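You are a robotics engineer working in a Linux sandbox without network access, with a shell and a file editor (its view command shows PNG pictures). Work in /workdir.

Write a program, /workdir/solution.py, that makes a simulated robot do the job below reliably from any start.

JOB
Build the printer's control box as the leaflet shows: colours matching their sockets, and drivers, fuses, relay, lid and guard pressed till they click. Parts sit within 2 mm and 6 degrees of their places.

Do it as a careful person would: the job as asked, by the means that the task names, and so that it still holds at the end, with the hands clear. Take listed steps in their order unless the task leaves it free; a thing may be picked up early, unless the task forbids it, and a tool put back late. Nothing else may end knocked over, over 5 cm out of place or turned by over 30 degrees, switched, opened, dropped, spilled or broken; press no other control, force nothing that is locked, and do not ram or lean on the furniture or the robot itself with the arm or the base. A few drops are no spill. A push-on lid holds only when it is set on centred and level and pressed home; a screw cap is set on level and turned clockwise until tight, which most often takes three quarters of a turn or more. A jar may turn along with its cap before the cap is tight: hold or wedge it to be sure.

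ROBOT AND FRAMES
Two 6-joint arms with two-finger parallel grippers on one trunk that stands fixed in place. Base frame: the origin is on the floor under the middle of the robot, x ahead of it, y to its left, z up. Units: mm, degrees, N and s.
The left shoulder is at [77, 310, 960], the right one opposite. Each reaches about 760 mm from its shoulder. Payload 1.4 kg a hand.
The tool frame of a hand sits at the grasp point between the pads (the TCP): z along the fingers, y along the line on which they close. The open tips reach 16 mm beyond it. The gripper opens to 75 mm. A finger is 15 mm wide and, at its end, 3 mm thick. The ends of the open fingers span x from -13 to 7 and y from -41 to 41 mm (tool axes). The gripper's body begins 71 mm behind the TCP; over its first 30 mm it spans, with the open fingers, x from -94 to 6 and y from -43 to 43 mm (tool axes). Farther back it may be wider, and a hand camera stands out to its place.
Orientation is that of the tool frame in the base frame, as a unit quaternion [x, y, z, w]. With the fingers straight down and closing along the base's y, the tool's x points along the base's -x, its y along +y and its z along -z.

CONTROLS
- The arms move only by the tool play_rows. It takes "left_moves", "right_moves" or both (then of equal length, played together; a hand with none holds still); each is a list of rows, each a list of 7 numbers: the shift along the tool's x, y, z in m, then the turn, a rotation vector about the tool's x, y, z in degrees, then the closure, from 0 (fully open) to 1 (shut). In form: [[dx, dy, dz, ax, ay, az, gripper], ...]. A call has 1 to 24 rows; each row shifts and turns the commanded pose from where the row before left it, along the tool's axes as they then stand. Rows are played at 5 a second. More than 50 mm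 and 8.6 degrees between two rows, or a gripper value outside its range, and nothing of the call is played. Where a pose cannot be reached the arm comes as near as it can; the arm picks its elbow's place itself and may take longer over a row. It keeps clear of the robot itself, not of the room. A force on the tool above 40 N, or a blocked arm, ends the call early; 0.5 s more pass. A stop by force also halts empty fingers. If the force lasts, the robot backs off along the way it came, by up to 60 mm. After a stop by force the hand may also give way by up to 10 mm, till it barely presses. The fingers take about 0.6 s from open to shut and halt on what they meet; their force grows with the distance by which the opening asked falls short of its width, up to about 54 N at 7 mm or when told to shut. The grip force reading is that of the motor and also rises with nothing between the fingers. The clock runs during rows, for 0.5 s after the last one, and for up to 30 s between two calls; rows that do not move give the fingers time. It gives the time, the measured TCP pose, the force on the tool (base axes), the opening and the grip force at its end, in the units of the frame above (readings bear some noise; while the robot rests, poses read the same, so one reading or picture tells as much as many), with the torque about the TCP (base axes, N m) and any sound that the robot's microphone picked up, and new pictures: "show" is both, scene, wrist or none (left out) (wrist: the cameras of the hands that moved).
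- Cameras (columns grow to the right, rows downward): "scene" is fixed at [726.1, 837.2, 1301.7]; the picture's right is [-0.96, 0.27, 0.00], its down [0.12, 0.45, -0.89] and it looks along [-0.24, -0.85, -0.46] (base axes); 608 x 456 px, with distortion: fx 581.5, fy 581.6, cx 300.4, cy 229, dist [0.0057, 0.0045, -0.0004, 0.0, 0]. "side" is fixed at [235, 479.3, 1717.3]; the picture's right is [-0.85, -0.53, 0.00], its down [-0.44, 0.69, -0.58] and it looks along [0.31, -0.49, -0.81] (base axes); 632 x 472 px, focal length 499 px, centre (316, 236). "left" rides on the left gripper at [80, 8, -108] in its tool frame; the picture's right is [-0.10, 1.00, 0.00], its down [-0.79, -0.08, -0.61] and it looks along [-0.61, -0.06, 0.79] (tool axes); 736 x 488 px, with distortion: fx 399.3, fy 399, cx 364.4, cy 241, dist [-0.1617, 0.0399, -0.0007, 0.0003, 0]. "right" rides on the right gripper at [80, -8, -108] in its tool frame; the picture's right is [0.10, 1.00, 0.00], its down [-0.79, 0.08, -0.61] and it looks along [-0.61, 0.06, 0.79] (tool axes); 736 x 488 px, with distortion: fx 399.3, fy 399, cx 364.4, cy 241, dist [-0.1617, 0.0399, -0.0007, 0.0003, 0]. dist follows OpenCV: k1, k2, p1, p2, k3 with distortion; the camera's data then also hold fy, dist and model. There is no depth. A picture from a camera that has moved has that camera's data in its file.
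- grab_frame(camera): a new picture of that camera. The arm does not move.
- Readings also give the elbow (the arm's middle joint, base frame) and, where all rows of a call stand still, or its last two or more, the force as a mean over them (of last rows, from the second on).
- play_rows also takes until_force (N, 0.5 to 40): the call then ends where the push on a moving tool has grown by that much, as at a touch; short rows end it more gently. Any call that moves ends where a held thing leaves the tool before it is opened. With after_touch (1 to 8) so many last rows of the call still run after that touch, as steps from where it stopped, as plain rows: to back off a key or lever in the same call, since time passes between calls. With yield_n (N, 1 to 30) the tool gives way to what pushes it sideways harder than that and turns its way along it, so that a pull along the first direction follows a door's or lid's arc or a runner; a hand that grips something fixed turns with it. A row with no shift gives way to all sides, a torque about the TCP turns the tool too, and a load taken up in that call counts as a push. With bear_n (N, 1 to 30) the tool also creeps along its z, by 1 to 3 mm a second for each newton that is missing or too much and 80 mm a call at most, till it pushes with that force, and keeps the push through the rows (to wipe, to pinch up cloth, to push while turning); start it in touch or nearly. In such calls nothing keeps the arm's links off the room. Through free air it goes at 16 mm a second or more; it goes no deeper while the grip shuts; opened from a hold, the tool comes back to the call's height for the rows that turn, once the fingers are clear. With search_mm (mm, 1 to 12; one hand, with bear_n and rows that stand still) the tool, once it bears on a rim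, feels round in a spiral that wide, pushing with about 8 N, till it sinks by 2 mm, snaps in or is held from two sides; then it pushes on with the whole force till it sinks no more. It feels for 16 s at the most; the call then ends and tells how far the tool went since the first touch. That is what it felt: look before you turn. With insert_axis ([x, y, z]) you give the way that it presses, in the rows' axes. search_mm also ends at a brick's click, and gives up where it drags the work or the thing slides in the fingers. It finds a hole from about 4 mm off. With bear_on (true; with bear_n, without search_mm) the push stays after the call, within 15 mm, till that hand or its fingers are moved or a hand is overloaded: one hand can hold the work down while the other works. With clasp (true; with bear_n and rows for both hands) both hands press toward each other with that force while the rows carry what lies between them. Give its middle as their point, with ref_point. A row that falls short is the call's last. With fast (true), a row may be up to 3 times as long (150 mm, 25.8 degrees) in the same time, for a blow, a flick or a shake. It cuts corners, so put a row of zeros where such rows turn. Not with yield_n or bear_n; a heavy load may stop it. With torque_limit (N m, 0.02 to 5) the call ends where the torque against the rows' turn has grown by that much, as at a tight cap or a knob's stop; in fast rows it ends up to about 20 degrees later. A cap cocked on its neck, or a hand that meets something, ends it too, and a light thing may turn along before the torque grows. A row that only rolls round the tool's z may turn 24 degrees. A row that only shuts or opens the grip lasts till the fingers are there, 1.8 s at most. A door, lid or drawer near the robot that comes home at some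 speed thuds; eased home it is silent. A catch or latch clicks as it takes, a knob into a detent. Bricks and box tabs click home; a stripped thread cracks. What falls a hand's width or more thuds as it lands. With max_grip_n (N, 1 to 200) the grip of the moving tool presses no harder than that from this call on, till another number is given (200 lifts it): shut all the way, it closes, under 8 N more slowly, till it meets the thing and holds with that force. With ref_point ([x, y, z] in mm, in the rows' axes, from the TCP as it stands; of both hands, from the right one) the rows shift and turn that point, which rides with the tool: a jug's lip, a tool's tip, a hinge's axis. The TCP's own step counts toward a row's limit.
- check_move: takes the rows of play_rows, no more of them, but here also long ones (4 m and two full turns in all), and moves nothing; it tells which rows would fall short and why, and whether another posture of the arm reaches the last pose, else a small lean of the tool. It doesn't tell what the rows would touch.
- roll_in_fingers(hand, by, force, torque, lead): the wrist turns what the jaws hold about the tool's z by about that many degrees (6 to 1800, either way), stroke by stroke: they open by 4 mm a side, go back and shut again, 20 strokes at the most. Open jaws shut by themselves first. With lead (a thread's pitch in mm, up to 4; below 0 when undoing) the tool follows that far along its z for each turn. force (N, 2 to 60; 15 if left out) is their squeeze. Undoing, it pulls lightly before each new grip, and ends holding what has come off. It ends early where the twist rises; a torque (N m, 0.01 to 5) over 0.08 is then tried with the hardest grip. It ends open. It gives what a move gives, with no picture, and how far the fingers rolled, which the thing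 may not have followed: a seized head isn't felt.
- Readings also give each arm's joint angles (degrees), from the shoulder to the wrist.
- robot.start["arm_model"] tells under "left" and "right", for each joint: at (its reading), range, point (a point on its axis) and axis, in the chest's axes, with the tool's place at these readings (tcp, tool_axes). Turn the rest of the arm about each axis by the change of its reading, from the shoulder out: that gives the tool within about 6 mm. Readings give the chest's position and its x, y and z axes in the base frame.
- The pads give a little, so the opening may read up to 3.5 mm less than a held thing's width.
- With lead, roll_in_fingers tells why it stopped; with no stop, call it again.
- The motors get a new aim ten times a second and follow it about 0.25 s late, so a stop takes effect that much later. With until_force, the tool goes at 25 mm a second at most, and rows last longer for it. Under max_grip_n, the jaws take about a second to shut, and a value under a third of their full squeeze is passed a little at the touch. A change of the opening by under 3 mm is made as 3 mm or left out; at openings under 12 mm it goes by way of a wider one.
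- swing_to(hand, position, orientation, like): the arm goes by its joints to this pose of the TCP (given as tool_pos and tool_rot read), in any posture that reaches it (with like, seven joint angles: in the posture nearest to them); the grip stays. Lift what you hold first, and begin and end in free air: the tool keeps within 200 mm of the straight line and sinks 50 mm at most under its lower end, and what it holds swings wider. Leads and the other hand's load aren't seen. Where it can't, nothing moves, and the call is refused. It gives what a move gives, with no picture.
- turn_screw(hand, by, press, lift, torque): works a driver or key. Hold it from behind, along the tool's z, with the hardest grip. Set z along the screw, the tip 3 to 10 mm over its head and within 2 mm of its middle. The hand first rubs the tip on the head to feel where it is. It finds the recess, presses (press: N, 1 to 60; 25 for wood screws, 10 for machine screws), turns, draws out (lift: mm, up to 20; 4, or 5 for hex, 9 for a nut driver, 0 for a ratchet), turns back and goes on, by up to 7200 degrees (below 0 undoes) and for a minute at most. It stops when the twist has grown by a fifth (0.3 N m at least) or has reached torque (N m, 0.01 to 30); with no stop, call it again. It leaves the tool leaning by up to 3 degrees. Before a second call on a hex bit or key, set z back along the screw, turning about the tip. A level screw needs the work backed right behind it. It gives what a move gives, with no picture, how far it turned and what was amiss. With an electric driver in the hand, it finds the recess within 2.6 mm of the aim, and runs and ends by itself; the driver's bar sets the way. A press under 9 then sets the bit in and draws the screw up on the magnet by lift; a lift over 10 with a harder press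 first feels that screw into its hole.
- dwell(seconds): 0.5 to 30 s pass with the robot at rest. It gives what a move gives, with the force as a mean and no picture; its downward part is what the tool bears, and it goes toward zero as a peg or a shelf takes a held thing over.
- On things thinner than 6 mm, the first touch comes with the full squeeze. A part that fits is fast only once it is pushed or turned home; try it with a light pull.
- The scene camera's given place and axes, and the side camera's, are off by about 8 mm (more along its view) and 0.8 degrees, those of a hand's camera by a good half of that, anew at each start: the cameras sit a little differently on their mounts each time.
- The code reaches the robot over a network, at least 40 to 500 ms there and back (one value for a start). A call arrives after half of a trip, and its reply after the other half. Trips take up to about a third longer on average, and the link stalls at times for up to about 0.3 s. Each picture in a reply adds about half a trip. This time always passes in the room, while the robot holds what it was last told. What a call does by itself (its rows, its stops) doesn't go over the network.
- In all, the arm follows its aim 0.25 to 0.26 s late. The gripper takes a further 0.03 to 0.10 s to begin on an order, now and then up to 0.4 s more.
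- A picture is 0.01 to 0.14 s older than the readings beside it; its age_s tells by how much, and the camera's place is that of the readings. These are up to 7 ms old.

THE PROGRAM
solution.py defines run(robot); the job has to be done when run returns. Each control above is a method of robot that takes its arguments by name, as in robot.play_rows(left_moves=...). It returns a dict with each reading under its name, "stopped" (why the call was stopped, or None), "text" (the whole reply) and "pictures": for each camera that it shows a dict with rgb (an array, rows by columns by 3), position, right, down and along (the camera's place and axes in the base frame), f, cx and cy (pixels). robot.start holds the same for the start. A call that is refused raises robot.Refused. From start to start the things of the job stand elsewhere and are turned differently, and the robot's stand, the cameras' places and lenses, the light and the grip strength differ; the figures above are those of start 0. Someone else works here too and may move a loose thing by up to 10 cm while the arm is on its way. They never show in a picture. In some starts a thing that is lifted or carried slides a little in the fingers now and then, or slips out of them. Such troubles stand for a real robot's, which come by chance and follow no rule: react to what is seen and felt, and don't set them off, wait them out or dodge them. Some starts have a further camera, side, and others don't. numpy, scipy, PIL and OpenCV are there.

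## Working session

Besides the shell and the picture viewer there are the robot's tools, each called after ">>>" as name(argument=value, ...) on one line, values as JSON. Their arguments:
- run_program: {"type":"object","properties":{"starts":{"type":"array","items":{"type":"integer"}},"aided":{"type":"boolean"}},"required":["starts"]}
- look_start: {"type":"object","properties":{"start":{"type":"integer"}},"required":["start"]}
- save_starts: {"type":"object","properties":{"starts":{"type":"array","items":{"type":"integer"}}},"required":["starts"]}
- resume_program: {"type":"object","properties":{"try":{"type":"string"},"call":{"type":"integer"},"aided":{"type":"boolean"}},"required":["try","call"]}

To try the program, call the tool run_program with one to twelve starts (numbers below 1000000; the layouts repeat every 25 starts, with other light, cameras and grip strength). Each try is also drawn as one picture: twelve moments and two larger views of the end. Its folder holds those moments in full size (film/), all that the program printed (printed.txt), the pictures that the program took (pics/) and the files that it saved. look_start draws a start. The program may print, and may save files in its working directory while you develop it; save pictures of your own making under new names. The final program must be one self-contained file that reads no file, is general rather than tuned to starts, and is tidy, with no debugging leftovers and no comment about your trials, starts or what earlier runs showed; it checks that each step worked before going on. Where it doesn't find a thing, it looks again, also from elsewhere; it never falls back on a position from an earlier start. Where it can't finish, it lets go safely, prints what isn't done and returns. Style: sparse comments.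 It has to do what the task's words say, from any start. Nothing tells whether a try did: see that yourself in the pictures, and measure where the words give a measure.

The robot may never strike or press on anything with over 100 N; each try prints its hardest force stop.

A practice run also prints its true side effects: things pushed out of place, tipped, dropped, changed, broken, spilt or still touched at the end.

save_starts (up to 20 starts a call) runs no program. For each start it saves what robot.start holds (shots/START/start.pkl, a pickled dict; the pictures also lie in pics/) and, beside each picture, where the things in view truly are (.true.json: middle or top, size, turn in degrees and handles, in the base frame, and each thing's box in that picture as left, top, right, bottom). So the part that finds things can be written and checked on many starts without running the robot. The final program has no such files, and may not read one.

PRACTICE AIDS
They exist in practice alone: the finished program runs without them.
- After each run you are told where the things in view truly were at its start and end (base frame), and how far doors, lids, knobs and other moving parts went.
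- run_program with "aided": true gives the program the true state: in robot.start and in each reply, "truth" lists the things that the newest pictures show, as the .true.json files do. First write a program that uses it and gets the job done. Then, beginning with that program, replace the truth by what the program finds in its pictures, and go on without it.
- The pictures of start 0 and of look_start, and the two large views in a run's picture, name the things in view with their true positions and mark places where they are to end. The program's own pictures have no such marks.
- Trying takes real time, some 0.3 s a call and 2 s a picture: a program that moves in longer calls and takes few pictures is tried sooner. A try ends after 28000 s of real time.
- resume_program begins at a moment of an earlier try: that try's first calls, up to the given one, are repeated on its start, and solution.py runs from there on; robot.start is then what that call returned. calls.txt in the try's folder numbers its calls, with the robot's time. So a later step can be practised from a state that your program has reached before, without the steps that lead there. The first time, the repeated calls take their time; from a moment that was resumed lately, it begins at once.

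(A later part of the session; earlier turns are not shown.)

```bash
cd /workdir && cat src/g_job.py
```

```text
# ---------------------------------------------------------------- the job

HAND, SPREADS = hand_points()
SQUARE = (0, 90, 180, 270)
TIP = np.array([0., 0, 16])
GIVE = .12  # mm that an arm sinks by its readings, but not in truth, for a newton
RELEASE = 6  # by how much the fingers open to leave a part
STATIONS = [np.array([x, y, TABLE]) for x, ys in ((440, (280, 30, -230, -450)), (570, (-480, -220, 40, 300)),
                                                  (360, (280, 0, -300)), (450, (500, -600))) for y in ys]


class Hopeless(Exception):
    pass


class Missing(Trouble):
    def __init__(self, thing, why='is not where it was'):
        super().__init__('the %s %s' % (thing.name, why))
        self.thing = thing


def hold(point, yaw, tilt):
    R = aim(yaw, tilt)
    return pose(np.asarray(point, float) - R @ PINCH, R)


def grips(middle, across_x, across_y, heights, offsets=(0,)):
    """Grips on a block. Across each axis it has a width and a cost, or None; the first height is the best."""
    return [(flat(*middle, z, yaw) @ pose((offset, 0, 0)), way[0], way[1] + 3 * abs(offset) + 6 * k)
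            for yaw, way in zip(SQUARE, 2 * [across_y, across_x]) if way
            for k, z in enumerate(heights) for offset in offsets]


def tilt_of(T):
    return np.degrees(np.arctan2(-T[..., 2, 0], -T[..., 2, 2]))


def outline(model):
    """Points all round a model's lower side."""
    ring = model.corners[ConvexHull(model.corners[:, :2]).vertices]
    P = np.vstack([np.linspace(a, b, 2 + int(np.linalg.norm(b - a) / 8)) for a, b in zip(ring, np.roll(ring, 1, 0))])
    return np.vstack([P * [1, 1, 0], P * [.5, .5, 0], model.corners])


class Plan:
    """An arm, its tool's pose in the part's frame, the width that it grips, its opening and where the part goes."""

    def __init__(self, arm, grasp, width, opening, place):
        self.arm, self.grasp, self.width, self.opening, self.place = arm, grasp, width, opening, place


class Job:
    def __init__(self, robot):
        self.robot = robot
        self.left, self.right = self.arms = [Arm(robot, 'left'), Arm(robot, 'right')]
        walls = [(flat(x, s * 46.5, 16, yaw), 3, abs(x) / 5)
                 for x in range(-48, 49, 16) for s in (1, -1) for yaw in (0, 180)]
        walls += [(flat(s * 60.4, y, 16, yaw), 3, 3 + abs(y) / 5)
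                  for y in (-17, 0, 20) for s in (1, -1) for yaw in (90, 270)]
        self.case = Thing('case', case_model(), BLUE, 1, walls, .5)
        self.board = Thing('board', board_model(), GREEN, 1, grips((2, -9), (20, 0), (13, 8), [17]), .48)
        self.board.goes_on(self.case, flat(0, -.1, 11.85), 6.5, False)
        model, ways = driver_model(), grips((0, 0), (12, 0), None, [17]) + grips((0, 0), (15.2, 25), (20.3, 25), [11])
        self.drivers = [Thing('driver %d' % (k + 1), model, BLUE, 1, ways, .5, 4).goes_on(self.board, flat(x, y, 3.1), 7.2)
                        for k, (x, y) in enumerate(DRIVER_SOCKETS)]
        # A push outside the pegs tips the board till its corner meets the floor. One socket is outside, one on the edge.
        for driver, share in zip(self.drivers[2:], (.5, 1)):
            driver.lean = twist(share * np.r_[.2, .8, 0, np.radians([-8.2, 2.7, 0])])
        ways = grips((0, 0), (6.3, 0), (19, 25), [15.5])
        self.fuses = [Thing(name, fuse_model(colour), colour, 2, ways, .61, 4.5).goes_on(self.board, flat(x, y, 2.5), 7.7)
                      for (name, (x, y)), colour in zip(FUSE_SOCKETS.items(), (RED, YELLOW))]
        for fuse in self.fuses:
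            fuse.span = 0
        ways = grips((0, 0), (15.2, 0), (19, 6), [18, 14.5], (0, 3, -3))
        ways += [(pose((0, 0, 11.25), spin(0, side)), 22.5, 30) for side in (90, -90)]
        self.relay = Thing('relay', relay_model(), BLUE, 2, ways, .48, 9).goes_on(self.board, flat(*RELAY_SOCKET, 2.6), 7.6)
        self.lid = Thing('lid', lid_model(), ORANGE, 2, grips((0, 0), (52, 0), (52, 25), [36]))
        self.lid.goes_on(self.case, flat(0, 0, 17), 5).span = 42
        self.fan = Thing('fan', fan_model(), None, 4, grips((0, 0), (40, 0), (40, 0), [7.3]), .47, 3.5)
        self.fan.goes_on(self.lid, flat(0, 0, 38.9), 16.5, False)
        self.guard = Thing('guard', guard_model(), None, 4, grips((0, 0), (40, 0), (40, 0), [7]), .6, 3.5)
        self.guard.goes_on(self.lid, flat(0, 0, 48.9), 6.5)
        self.trays = [Thing('tray', tray_model(), SLATE, 2) for _ in range(2)]
        self.todo = [self.board, *self.drivers, *self.fuses, self.relay, self.lid, self.fan, self.guard]
        self.world = World(self.arms, [self.case, *self.todo, *self.trays])
        self.finder = Finder(self.world, self.trays)
        self.parked, self.busy, self.holders, self.attempt, self.failed = set(), self.left, [], None, []

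    # -- getting about

    def terrain(self, without=()):
        return Terrain(self.world, self.trays, without)

    def load(self, arm):
        return next((t for t in self.world.things if t.parent is arm), None)

    def in_hand(self, part):
        return inv(part.parent.tool()) @ self.world.where(part)

    def underside(self, arm):
        """Points under a hand and what it holds, in the tool's frame."""
        part = self.load(arm)
        return np.vstack([HAND + SPREADS * arm.width] + ([xf(self.in_hand(part), outline(part.model))] if part else []))

    def park(self, arm):
        if arm not in self.parked:
            side = np.sign(arm.kin.base[1])
            self.cross(arm, hold((270, side * 400, 950), side * 20, 0))
            self.parked.add(arm)

    def travel(self, arm, goal, **options):
        self.park(self.right if arm is self.left else self.left)
        if arm in self.parked:
            arm.sync(arm.cmd)
        self.parked.discard(arm)
        self.busy = arm
        self.cross(arm, goal, **options)

    def cross(self, arm, goal, **options):
        """Go up, across at the lowest level that is clear, and down."""
        terrain, start = self.terrain(), arm.tool()
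        points = np.vstack([self.underside(arm), HAND + SPREADS * 75 * (1 - options.get('closure', arm.closure))])
        for level in min(start[2, 3], goal[2, 3]) + np.arange(0, 200, 8):
            A, B = (raised(T, max(0, level - T[2, 3])) for T in (start, goal))
            up, down = arm.line(start, A), arm.line(B, goal)
            qs = np.linspace(up[-1], down[0], 50)
            if terrain.room(arm.kin.tool(qs + self.world.error(arm, qs)), points).min() > 15:
                break
        arm.glide(np.vstack([up, qs, down]), **options)

    # -- searching

    def landmarks(self, arm, but=()):
        eye = self.world.locate(arm)[0][:3, 3]
        return [t for t in self.world.things if t not in but and t.T is not None and t.parent is None
                and np.linalg.norm(self.world.where(t)[:3, 3] - eye) < 230 + 2.5 * t.model.half.max()]

    def scan(self, point, distance, turn):
        """Look at a point past the fingertips with the best placed hand; returns that arm, or None."""
        for arm in sorted(self.arms, key=lambda a: abs(a.kin.base[1] - point[1]) + 1000 * bool(self.load(a))):
            radial = np.degrees(np.arctan2(*(point - arm.kin.base)[1::-1]))
            for tilt, more in ((5, 0), (-5, 0), (12, 0), (-15, 0), (20, 0), (28, 10), (35, 40)):
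                R = aim(radial + turn, tilt)
                goal = pose(point - R @ (arm.mount[:3, 3] + (distance + more) * unit(np.array([-.4, 0, 1]))), R)
                if arm.kin.slack(arm.solve(goal)) > 2:
                    self.travel(arm, goal, show=True, closure=arm.closure * bool(self.load(arm)))
                    arm.look(also=self.landmarks(arm))
                    return arm
        return None

    def inspect(self, thing, point):
        """Look closely, and from other sides, till it is clear whether and how the thing lies at a point."""
        failures = evidence = 0
        for distance, turn in ((235, 0), (195, 0), (195, 40), (195, -40)):
            arm = self.scan(point, distance + .6 * thing.model.half.max(), turn)
            if arm is None:
                continue
            if thing.T is None:
                spots = [p for p in self.finder.spots(arm, arm.last, thing) if np.linalg.norm(p - point) < 50]
                if not spots:
                    return
                point = min(spots, key=lambda p: np.linalg.norm(p - point))
            else:
                point = xf(thing.T, thing.model.centre)
            before, lead = thing.T, self.finder.identify(arm, arm.last, thing, point)
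            if lead is None:
                failures, evidence = failures + 1, 0
            else:
                evidence = lead + evidence * (before is not None and apart(thing, before, thing.T) < 30)
            if failures == 2 or evidence > 12:
                return

    def search(self, near=None):
        """Look over the table, first about a point, till every thing is found."""
        things = sorted(self.world.things, key=lambda t: (t in self.trays, t.model.half.max() < 30, t is self.case))
        for turn, self.finder.lenience in ((0, 0), (30, .04), (-30, .08)):
            points = STATIONS[:] if near is None else [near, *sorted(STATIONS, key=lambda p: np.linalg.norm(p - near))]
            tried = []
            while points and (wanted := [t for t in things if t.T is None]):
                point = points.pop(0)
                arm = self.scan(point, 360, turn)
                if arm is None:
                    continue
                for tray in [t for t in wanted if t in self.trays][:1]:
                    if self.finder.find_tray(arm, arm.last, tray) and abs(tray.T[0, 3] - 20 - point[0]) > 20:
                        points.insert(0, tray.T[:3, 3] - [20, 0, 0])
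                leads = [(t, p) for t in wanted if t not in self.trays for p in self.finder.spots(arm, arm.last, t)]
                for thing, spot in leads:
                    taken = any((np.abs(xf(inv(t.T), spot) - t.model.centre) < t.model.half + 10).all()
                                for t in wanted if t.T is not None and t not in self.trays)
                    again = any(model is thing.model and np.linalg.norm(spot - p) < 15 for model, p in tried)
                    unlikely = not turn and thing not in (self.case, self.relay) and (spot[:2] > (640, 530)).any()
                    if thing.T is None and not (taken or again or unlikely):
                        tried.append((thing.model, spot))
                        self.inspect(thing, spot)
        if any(t.T is None for t in things):
            raise Hopeless('not found: ' + ', '.join(t.name for t in things if t.T is None))

    # -- planning

    def strain(self, arm, T):
        """What it costs to work with the tool at these poses; infinite beyond the reach."""
        q = arm.solve(T)
        slack = arm.kin.slack(q)
        tilt = tilt_of(T)
        cost = np.abs(tilt - 6) / 2 + np.maximum(14 - slack, 0) * 1.5 + np.interp(q[..., 2], (0, 52, 58), (90, 3.6, 0))
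        cost += 1.5 * np.maximum(np.abs(tilt - 6) - 42, 0) + np.maximum(np.abs(q[..., 0]) - 50, 0)
        for bad in self.failed:
            off = np.linalg.norm((T - bad)[..., :3, :], axis=-2)
            cost = cost + 12 * ((off[..., 3] < 20) & (off[..., :3].max(-1) < .3))
        return np.where((slack > 3) & (np.abs(T[..., 2, 1]) < .2) & (T[..., 2, 2] < -.5), cost, np.inf)

    def grasps(self, arm, part):
        """The ways in which the arm can take a part, or holds it: tool poses in its frame, widths, openings, costs."""
        if part.parent is arm:
            return (np.array([a]) for a in (inv(self.in_hand(part)), part.plan.width, part.plan.opening, 0))
        tilts = np.arange(-180, 180, 3)
        grasps = np.concatenate([frame @ hold((0, 0, 0), 0, tilts) for frame, _, _ in part.grips])
        widths, costs = np.repeat([g[1:] for g in part.grips], len(tilts), 0).T
        tools, terrain = self.world.where(part) @ grasps, self.terrain()
        costs = costs + self.strain(arm, tools)
        grasps, tools, widths, costs = (a[np.isfinite(costs)] for a in (grasps, tools, widths, costs))
        rooms = [terrain.room(tools, HAND + SPREADS * (widths + gap)[:, None, None]) for gap in (6, 9, 12, 17)]
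        narrow = np.min(rooms[2:], 0) < np.minimum(np.min(rooms[:2], 0) - 1, 1)
        room = np.where(narrow, np.min(rooms[:2], 0), np.min(rooms[2:], 0))
        lift = np.clip(2.6 - room, 0, part.lift)
        grasps[:, :3, 3] += lift[:, None] * self.world.where(part)[2, :3]
        hidden = self.terrain([part]).room(tools, np.linspace(arm.mount[:3, 3], PINCH, 24)[:-2]) < 0
        costs += 3 * lift + 6 * np.maximum(2.6 - room - lift, 0) + 40 * hidden + 15 * narrow
        return (a[room + lift > .8] for a in (grasps, widths, widths + np.where(narrow, 9, 17), costs))

    def plan(self, part, places, costs=0, tilts=(-58, 58)):
        """The cheapest way to take a part and bring it to one of these places, or None."""
        terrain, held, best = self.terrain([part]), part.parent in self.arms, (np.inf, None)
        costs = np.broadcast_to(costs, len(places))
        for arm in [part.parent] if held else self.arms:
            grasps, widths, openings, extra = self.grasps(arm, part)
            x, y, z = np.einsum('pi,gij->jgp', places[:, 2, :3], grasps[:, :3, :3])
            tilt = np.degrees(np.arctan2(-x, -z))
            g, p = np.nonzero((np.abs(y) < (.19 if held else .06)) & (tilts[0] < tilt) & (tilt < tilts[1]))
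            bound = extra[g] + costs[p] + np.abs(tilt[g, p] - 6) / 2
            for k in np.array_split(np.argsort(bound), len(bound) // 1000 + 1):
                if not len(k) or bound[k[0]] >= best[0]:
                    break
                tools = places[p[k]] @ grasps[g[k]]
                total = extra[g[k]] + costs[p[k]] + self.strain(arm, tools)
                i = np.flatnonzero(total < best[0])
                i = i[terrain.room(tools[i], HAND + SPREADS * (widths[g[k[i]], None, None] + RELEASE)) > 2 - 3 * held]
                if len(i):
                    j = k[i[total[i].argmin()]]
                    best = total[i].min(), Plan(arm, grasps[g[j]], widths[g[j]], openings[g[j]], places[p[j]])
        return best[1]

    def seats(self, part):
        return self.world.where(part.base) @ part.seat @ flat(0, 0, 0, np.arange(part.turns) * 360 / part.turns) @ part.lean

    def least_tilt(self, arm, places, point, yaws):
        """For each place of the case, the least tilt at which the arm reaches a point of it."""
        tilts = np.arange(0, 41, 2)
        q = arm.solve(places[:, None, None] @ hold(point, np.array(yaws)[:, None], tilts))
        return np.where((arm.kin.slack(q) > 10) & (q[..., 2] > 50), tilts, 60).min((1, 2))

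    def awkwardness(self, places):
        """How badly the arms have to stretch or twist to fill the case at these places."""
        turn = np.abs(wrap(np.degrees(np.arctan2(places[:, 1, 0], places[:, 0, 0])) + 100))
        needs = [self.least_tilt(self.left, places, (x, 21, 32), [90]) for x in (-36, 36)]
< truncated lines 267-315 >
        places, costs = np.concatenate(places), np.concatenate(costs)
        if not stands:
            T, parent, part.parent = part.T, part.parent, None
            for k in np.argsort(costs)[:200]:
                part.T = self.finder.tipped(part.model, places[k], TRAY)
                costs[k] -= 150 * bool(self.seating(part))
            part.T, part.parent = T, parent
        return places, costs

    # -- handling

    def take(self, part, plan):
        arm, world, part.plan = plan.arm, self.world, plan
        if part.parent is arm:
            return
        planned = world.where(part)
        self.attempt = planned @ plan.grasp
        for height in (65, 24, 3):
            goal = raised(world.where(part) @ plan.grasp, height) @ pose((0, 0, -.4 * height * (height > 3)))
            if height == 65:
                self.travel(arm, goal, show=True, closure=0)
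            else:
                arm.move(goal, speed=8 if height == 3 else 20, show=True, closure=1 - plan.opening / 75)
            seen = arm.look(part, also=self.landmarks(arm, [part, *self.trays]))[0]
            if not (seen or seen is None and height < 65):
                raise Missing(part)
            moved = inv(planned) @ world.where(part)
            if height == 65 and (angle(moved) > 12 or np.linalg.norm(moved[:3, 3]) > 25):
                raise Trouble('the %s lies elsewhere' % part.name)
        goal = world.where(part) @ plan.grasp
        arm.creep(goal, PINCH, (1, .7, .7), (1, 1.5, 1.5))
        if np.linalg.norm(xf(goal, PINCH) - xf(arm.tool(), PINCH)) > 3.5:
            raise Missing(part)
        arm.grip(0, 60 if part.clicks else 40)
        widest = np.ptp(part.model.corners @ plan.grasp[:3, 1]) if part.clicks else plan.width
        if not plan.width - 3.5 < arm.width < widest + 2.5:
            arm.grip(plan.opening)
            raise Missing(part)
        plan.width = max(plan.width, arm.width)
        # The pads centre the part and set it square to themselves.
        off = untwist(pose(-PINCH) @ inv(arm.tool()) @ world.where(part) @ plan.grasp @ pose(PINCH)) * [1, 0, 1, 0, 1, 0]
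        held = arm.tool() @ pose(PINCH) @ twist(off) @ pose(-PINCH) @ inv(plan.grasp)
        world.put(part, inv(world.locate(arm)[0]) @ held, .35, .7, arm)
        world.unsettle(part, .3)
        arm.rise(22, show=True)
        self.check_hold(part)

    def check_hold(self, part, landmarks=()):
        """Look how a part sits in the fingers; it may have slid or dropped."""
        arm = part.parent
        self.world.unsettle(part, .06)
        if arm.look(part, also=landmarks)[0] is False or arm.width < part.plan.width - 3.5:
            raise Missing(part)

    def let_go(self, part, opening, onto=None):
        arm = part.parent
        arm.grip(opening)
        self.world.attach(part, onto)
        arm.rise(40, show=True)

    def set_down(self, part):
        """Put a held part on the table or a tray, and see where it comes to rest."""
        arm, place = part.parent, part.plan.place
        self.attempt = place @ inv(self.in_hand(part))
        self.travel(arm, raised(self.attempt, 20), show=True)
        self.check_hold(part, self.landmarks(arm))
        goal = raised(place, 6) @ inv(self.in_hand(part))
        arm.move(goal, speed=8)
        arm.creep(goal, xf(self.in_hand(part), part.model.centre), (2.5, 2.5, 2), (1.5, 1.5, 3), tries=8)
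        arm.sink((self.world.where(part) - place)[2, 3] + 1.5)
        arm.relax()
        self.let_go(part, part.plan.opening)
        self.finder.settle(part, part.T, (self.finder.floor(part.T[:3, 3]), 0))
        if not arm.look(part)[0]:
            raise Missing(part)

    def gap(self, part, seat):
        """Where the part is, seen from its seat."""
        return inv(self.world.where(part.base) @ seat) @ self.world.where(part)

    def aside(self, part, seat, offset):
        return np.linalg.norm(self.gap(part, seat)[:2, 3] - part.lean[:2, 3] / 2 - offset)

    def line_up(self, part, seat, offset):
        """Bring a held part just over its seat."""
        arm, world = part.parent, self.world
        touch, degrees = part.depth + angle(part.lean) / 6, (.8, .8, min(.6, 15 / part.model.half[0]))

        def goal(height):
            place = world.where(part.base) @ seat @ pose((*offset, 0)) @ part.lean
            return raised(place, touch + height) @ inv(self.in_hand(part))

        def check(may_hide=True):
            self.check_hold(part)
            world.unsettle(part.base, .03)
            seen = world.track(arm, arm.last, part.base)
            if part is self.lid and not may_hide:
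                seen = world.track(arm, arm.last, self.board) or seen
            elif part.base is self.board and (not seen or tilt_of(arm.tool()) > 40):
                seen = world.track(arm, arm.last, self.case) or seen
            if not (seen or may_hide and seen is None):
                raise Missing(part.base)

        if np.linalg.norm(self.gap(part, seat)[:3, 3]) > touch + 20:
            if part.model.half[0] > 30:
                # A broad part hides its seat, so the first look is from beside it.
                terrain, points = self.terrain(), self.underside(arm)
                peeks = [goal(height) @ pose((0, side * 1.3 * part.model.half[0], 0)) for height in (40, 70) for side in (1, -1)]
                self.travel(arm, min(peeks, key=lambda T: (terrain.room(T, points) < 12, arm.solve(T)[2] < 40,
                                                           np.linalg.norm((T - arm.tool())[:3, 3]))), show=True)
                check(False)
            self.travel(arm, goal(25), show=True)
            check(part.model.half[0] > 30)
        arm.move(goal(9), speed=12, show=True)
        check()
        for _ in range(5):
            there = arm.creep(goal(-1.2), self.in_hand(part)[:3, 3], (.5, .35, 2.5), degrees, 6.2)
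            before = self.gap(part, seat)
            if before[2, 3] < touch + 1:
                if self.aside(part, seat, offset) < 1.1 or before[2, 3] < part.depth - 2.5:
                    break
                arm.rise(7)
            check()
            if there and np.abs((before - self.gap(part, seat))[:2, 3]).max() < .35:
                break

    def push_home(self, part, seat, offset):
        """Lower and press a part that is lined up. False if it only rests on the rim."""
        arm, world, point = part.parent, self.world, self.in_hand(part)[:3, 3]
        arm.clicked = False
        arm.sink(self.gap(part, seat)[2, 3] - part.depth + 1)
        if self.aside(part, seat, offset) > 1.9 and self.gap(part, seat)[2, 3] > part.depth - 2.5:
            return False
        heights = []
        for force in (3, 7, 11, 15, 18, 21, 24, 27) if part.clicks else (1.5, 2.5, 3, 4, 4, 4, 5, 5):
            pressing = arm.press(force, point, -(world.where(part.base) @ seat @ part.lean)[:3, 2])
            heights.append(self.gap(part, seat)[2, 3] + GIVE * force)
            astray = force < 8 and self.aside(part, seat, offset) > 5
            if not pressing or astray or (arm.clicked if part.clicks else heights[-1] < 1 and force > 2):
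                break
        arm.relax()
        world.strain(arm, force / 2)
        world.unsettle(part, .3)
        world.unsettle(part.base, .3)
        if arm.clicked or not part.clicks:
            return arm.clicked or heights[-1] < max(part.depth - 3.5, heights[0] - 2.2)
        world.unsettle(part, 1)
        self.check_hold(part)
        world.track(arm, arm.last, part.base)
        highest = xf(self.gap(part, seat), part.model.feet)[:, 2].max()
        return highest < part.depth - 2.2 and self.aside(part, seat, (0, 0)) < 3

    def lift_off(self, part, seat):
        """Raise a part off the rim. If the board comes up with it, it was in: both go back, and the answer is False."""
        arm, board = part.parent, self.board
        arm.rise(6, show=True)
        if part.base is not board:
            return True
        self.world.loosen(board, (.5, .5, 4), (4, 4, .5))
        arm.look(self.case, board)
        lifted = ((board.T - board.seat) @ seat)[2, 3] > 3
        self.world.put(board, board.seat, .5, .4, self.case)
        if lifted:
            arm.rise(-6)
            self.push_home(part, seat, self.gap(part, seat)[:2, 3])
        return not lifted

    def thumb(self, arm, part, seat, turn):
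        """Press a part along its own axis with the fingertips; if it is cocked, on its higher side."""
        world, gap = self.world, self.gap(part, seat)
        most = np.minimum(.45 * part.model.half[:2], 5)
        height = max(P[:, 2].max() for P, _, _ in part.model.solids if np.ptp(P[:, 1]) > 9)
        top = xf(world.where(part), (*part.grips[0][0][:2, 3] + np.clip(35 * gap[2, :2], -most, most), height))
        goal = pose(top - turn @ TIP, turn)
        arm.move(raised(goal, 6), speed=10, closure=1 - part.span / 75)
        arm.creep(goal, TIP, (.8, .6, 2), (2, 2, 3), 4)
        arm.sink(xf(arm.tool(), TIP)[2] - top[2] + 1)
        for force in (4, 10, 16, 21, 25, 28) if part.clicks else (2, 4):
            if not arm.press(force, TIP, -(world.where(part.base) @ seat @ part.lean @ gap)[:3, 2]) or arm.clicked:
                break
        arm.relax()
        world.unsettle(part.base, .5)
        arm.rise(30)
        arm.grip(part.plan.opening + 15, show=True)

    def is_home(self, arm, part, seat):
        """Look at a part that has been let go on its seat."""
        doubt = (.3, .5) if arm.clicked else ((.7, .7, 2), (3, 3, 1))
        self.world.put(part, raised(seat, 0 if arm.clicked else 1), *doubt, part.base)
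        seen = arm.look(part.base, part)[1]
        gap = self.gap(part, seat)
        return arm.clicked if part.clicks else seen and np.abs(gap[:3, 3]).max() < 1.5 and angle(gap) < 3

    def insert(self, part):
        arm, world, self.attempt = part.parent, self.world, None
        seats = part.seat @ flat(0, 0, 0, np.arange(part.turns) * 360 / part.turns)
        seat = min(seats, key=lambda S: angle(inv(world.where(part.base) @ S) @ part.plan.place))
        x, y = self.in_hand(part)[1, :2]
        for along, across in 2 * [(0, 0)] + [(1, 0), (-1, 0), (0, .7), (0, -.7), (2, 0), (-2, 0), (0, 0)]:
            offset = across * x - along * y, across * y + along * x
            self.line_up(part, seat, offset)
            if self.push_home(part, seat, offset) or not self.lift_off(part, seat):
                break
        else:
            raise Hopeless('the %s does not go in' % part.name)
        turn = arm.tool()[:3, :3]
        self.let_go(part, part.plan.width + RELEASE, part.base)
        for presses in range(4):
            if self.is_home(arm, part, seat):
                return
            if presses < 3:
                self.thumb(arm, part, seat, turn)
        raise Hopeless('the %s does not go home' % part.name)

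    def seating(self, part):
        """A plan to seat a part in one grip, or None. A fallen fuse cannot be stood up, so it goes in from the side."""
        return self.plan(part, self.seats(part), tilts=(-40, 58) if part in self.fuses else (-16, 38))

    def fetch(self, part):
        """Get a part into a grip with which it can be seated; stand it up or turn it first where need be."""
        if part in self.fuses and self.world.where(part)[2, 2] < .9:
            part.model = fuse_model(part.colour, True)
        for _ in range(5):
            if plan := self.seating(part):
                return self.take(part, plan)
            self.shift(part, *self.rests(part))
        raise Hopeless('there is no way to bring the %s to its place' % part.name)

    def shift(self, part, places, costs):
        """Move a thing to the best of these places."""
        plan = self.plan(part, places, costs)
        if plan is None:
            raise Missing(part, 'cannot be moved from where it seems to be')
        self.take(part, plan)
        self.set_down(part)

    def place_case(self):
        """Bring the case to where both arms can work in it."""
        for _ in range(4):
            places = self.case_places()
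            costs = self.awkwardness(places)
            now = np.inf if self.case.parent else self.awkwardness(self.world.where(self.case)[None])[0]
            if now < costs.min() + 8:
                return
            self.shift(self.case, places[costs < now], 4 * costs[costs < now])

    # -- the whole job

    def recover(self, trouble):
        """Get clear and forget what is not where it was; returns the point at which to look for it."""
        arm, world = self.busy, self.world
        if self.attempt is not None:
            self.failed.append(self.attempt)
        lost = world.bottom(trouble.thing) if isinstance(trouble, Missing) else self.load(arm)
        arm.move(raised(arm.tool(), max(0, TABLE + 90 - arm.tool()[2, 3])), speed=10)
        if lost is None:
            return None
        if lost.parent is arm and arm.width > 1.5:
            for much in (.3, 3):
                world.unsettle(lost, much)
                if arm.width > lost.plan.width - 3.5 and arm.look(lost)[0]:
                    return None
            self.give_up_hold(arm)
        point = np.r_[world.where(lost)[:2, 3], TABLE]
        lost.T = lost.parent = None
        return point

    def give_up_hold(self, arm):
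        """Lower whatever the hand holds onto a free spot, by touch, and let it go."""
        part = self.load(arm)
        plan = self.plan(part, *self.rests(part))
        if plan:
            self.travel(arm, raised(plan.place, 20) @ inv(self.in_hand(part)))
        arm.touch_down()
        self.let_go(part, part.plan.opening)

    def install(self, part):
        near = None
        for _ in range(8):
            try:
                self.search(near)
                self.holders = self.holders or [fuse.T[:3, 3] for fuse in self.fuses]
                if part is self.board and part.parent is None:
                    self.place_case()
                self.fetch(part)
                return self.insert(part)
            except Trouble as trouble:
                print('Again with the %s: %s.' % (part.name, trouble))
                near = self.recover(trouble)
        raise Hopeless('too many mishaps with the ' + part.name)

    def build(self):
        for arm in self.arms:
            for _ in range(2):
                self.world.calibrate(arm, arm.view)
            arm.sync()
        while self.todo:
            self.install(self.todo[0])
            self.todo.pop(0)

    def withdraw(self):
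        for arm in self.arms:
            if self.load(arm):
                self.give_up_hold(arm)
        for arm in self.arms:
            self.park(arm)


def run(robot):
    job = Job(robot)
    for step in (job.build, job.withdraw):
        try:
            step()
        except (Hopeless, Trouble, robot.Refused) as trouble:
            print('Stopped: %s.' % trouble)
    print('Not done: ' + ', '.join(part.name for part in job.todo) if job.todo else 'The control box is built.')
```

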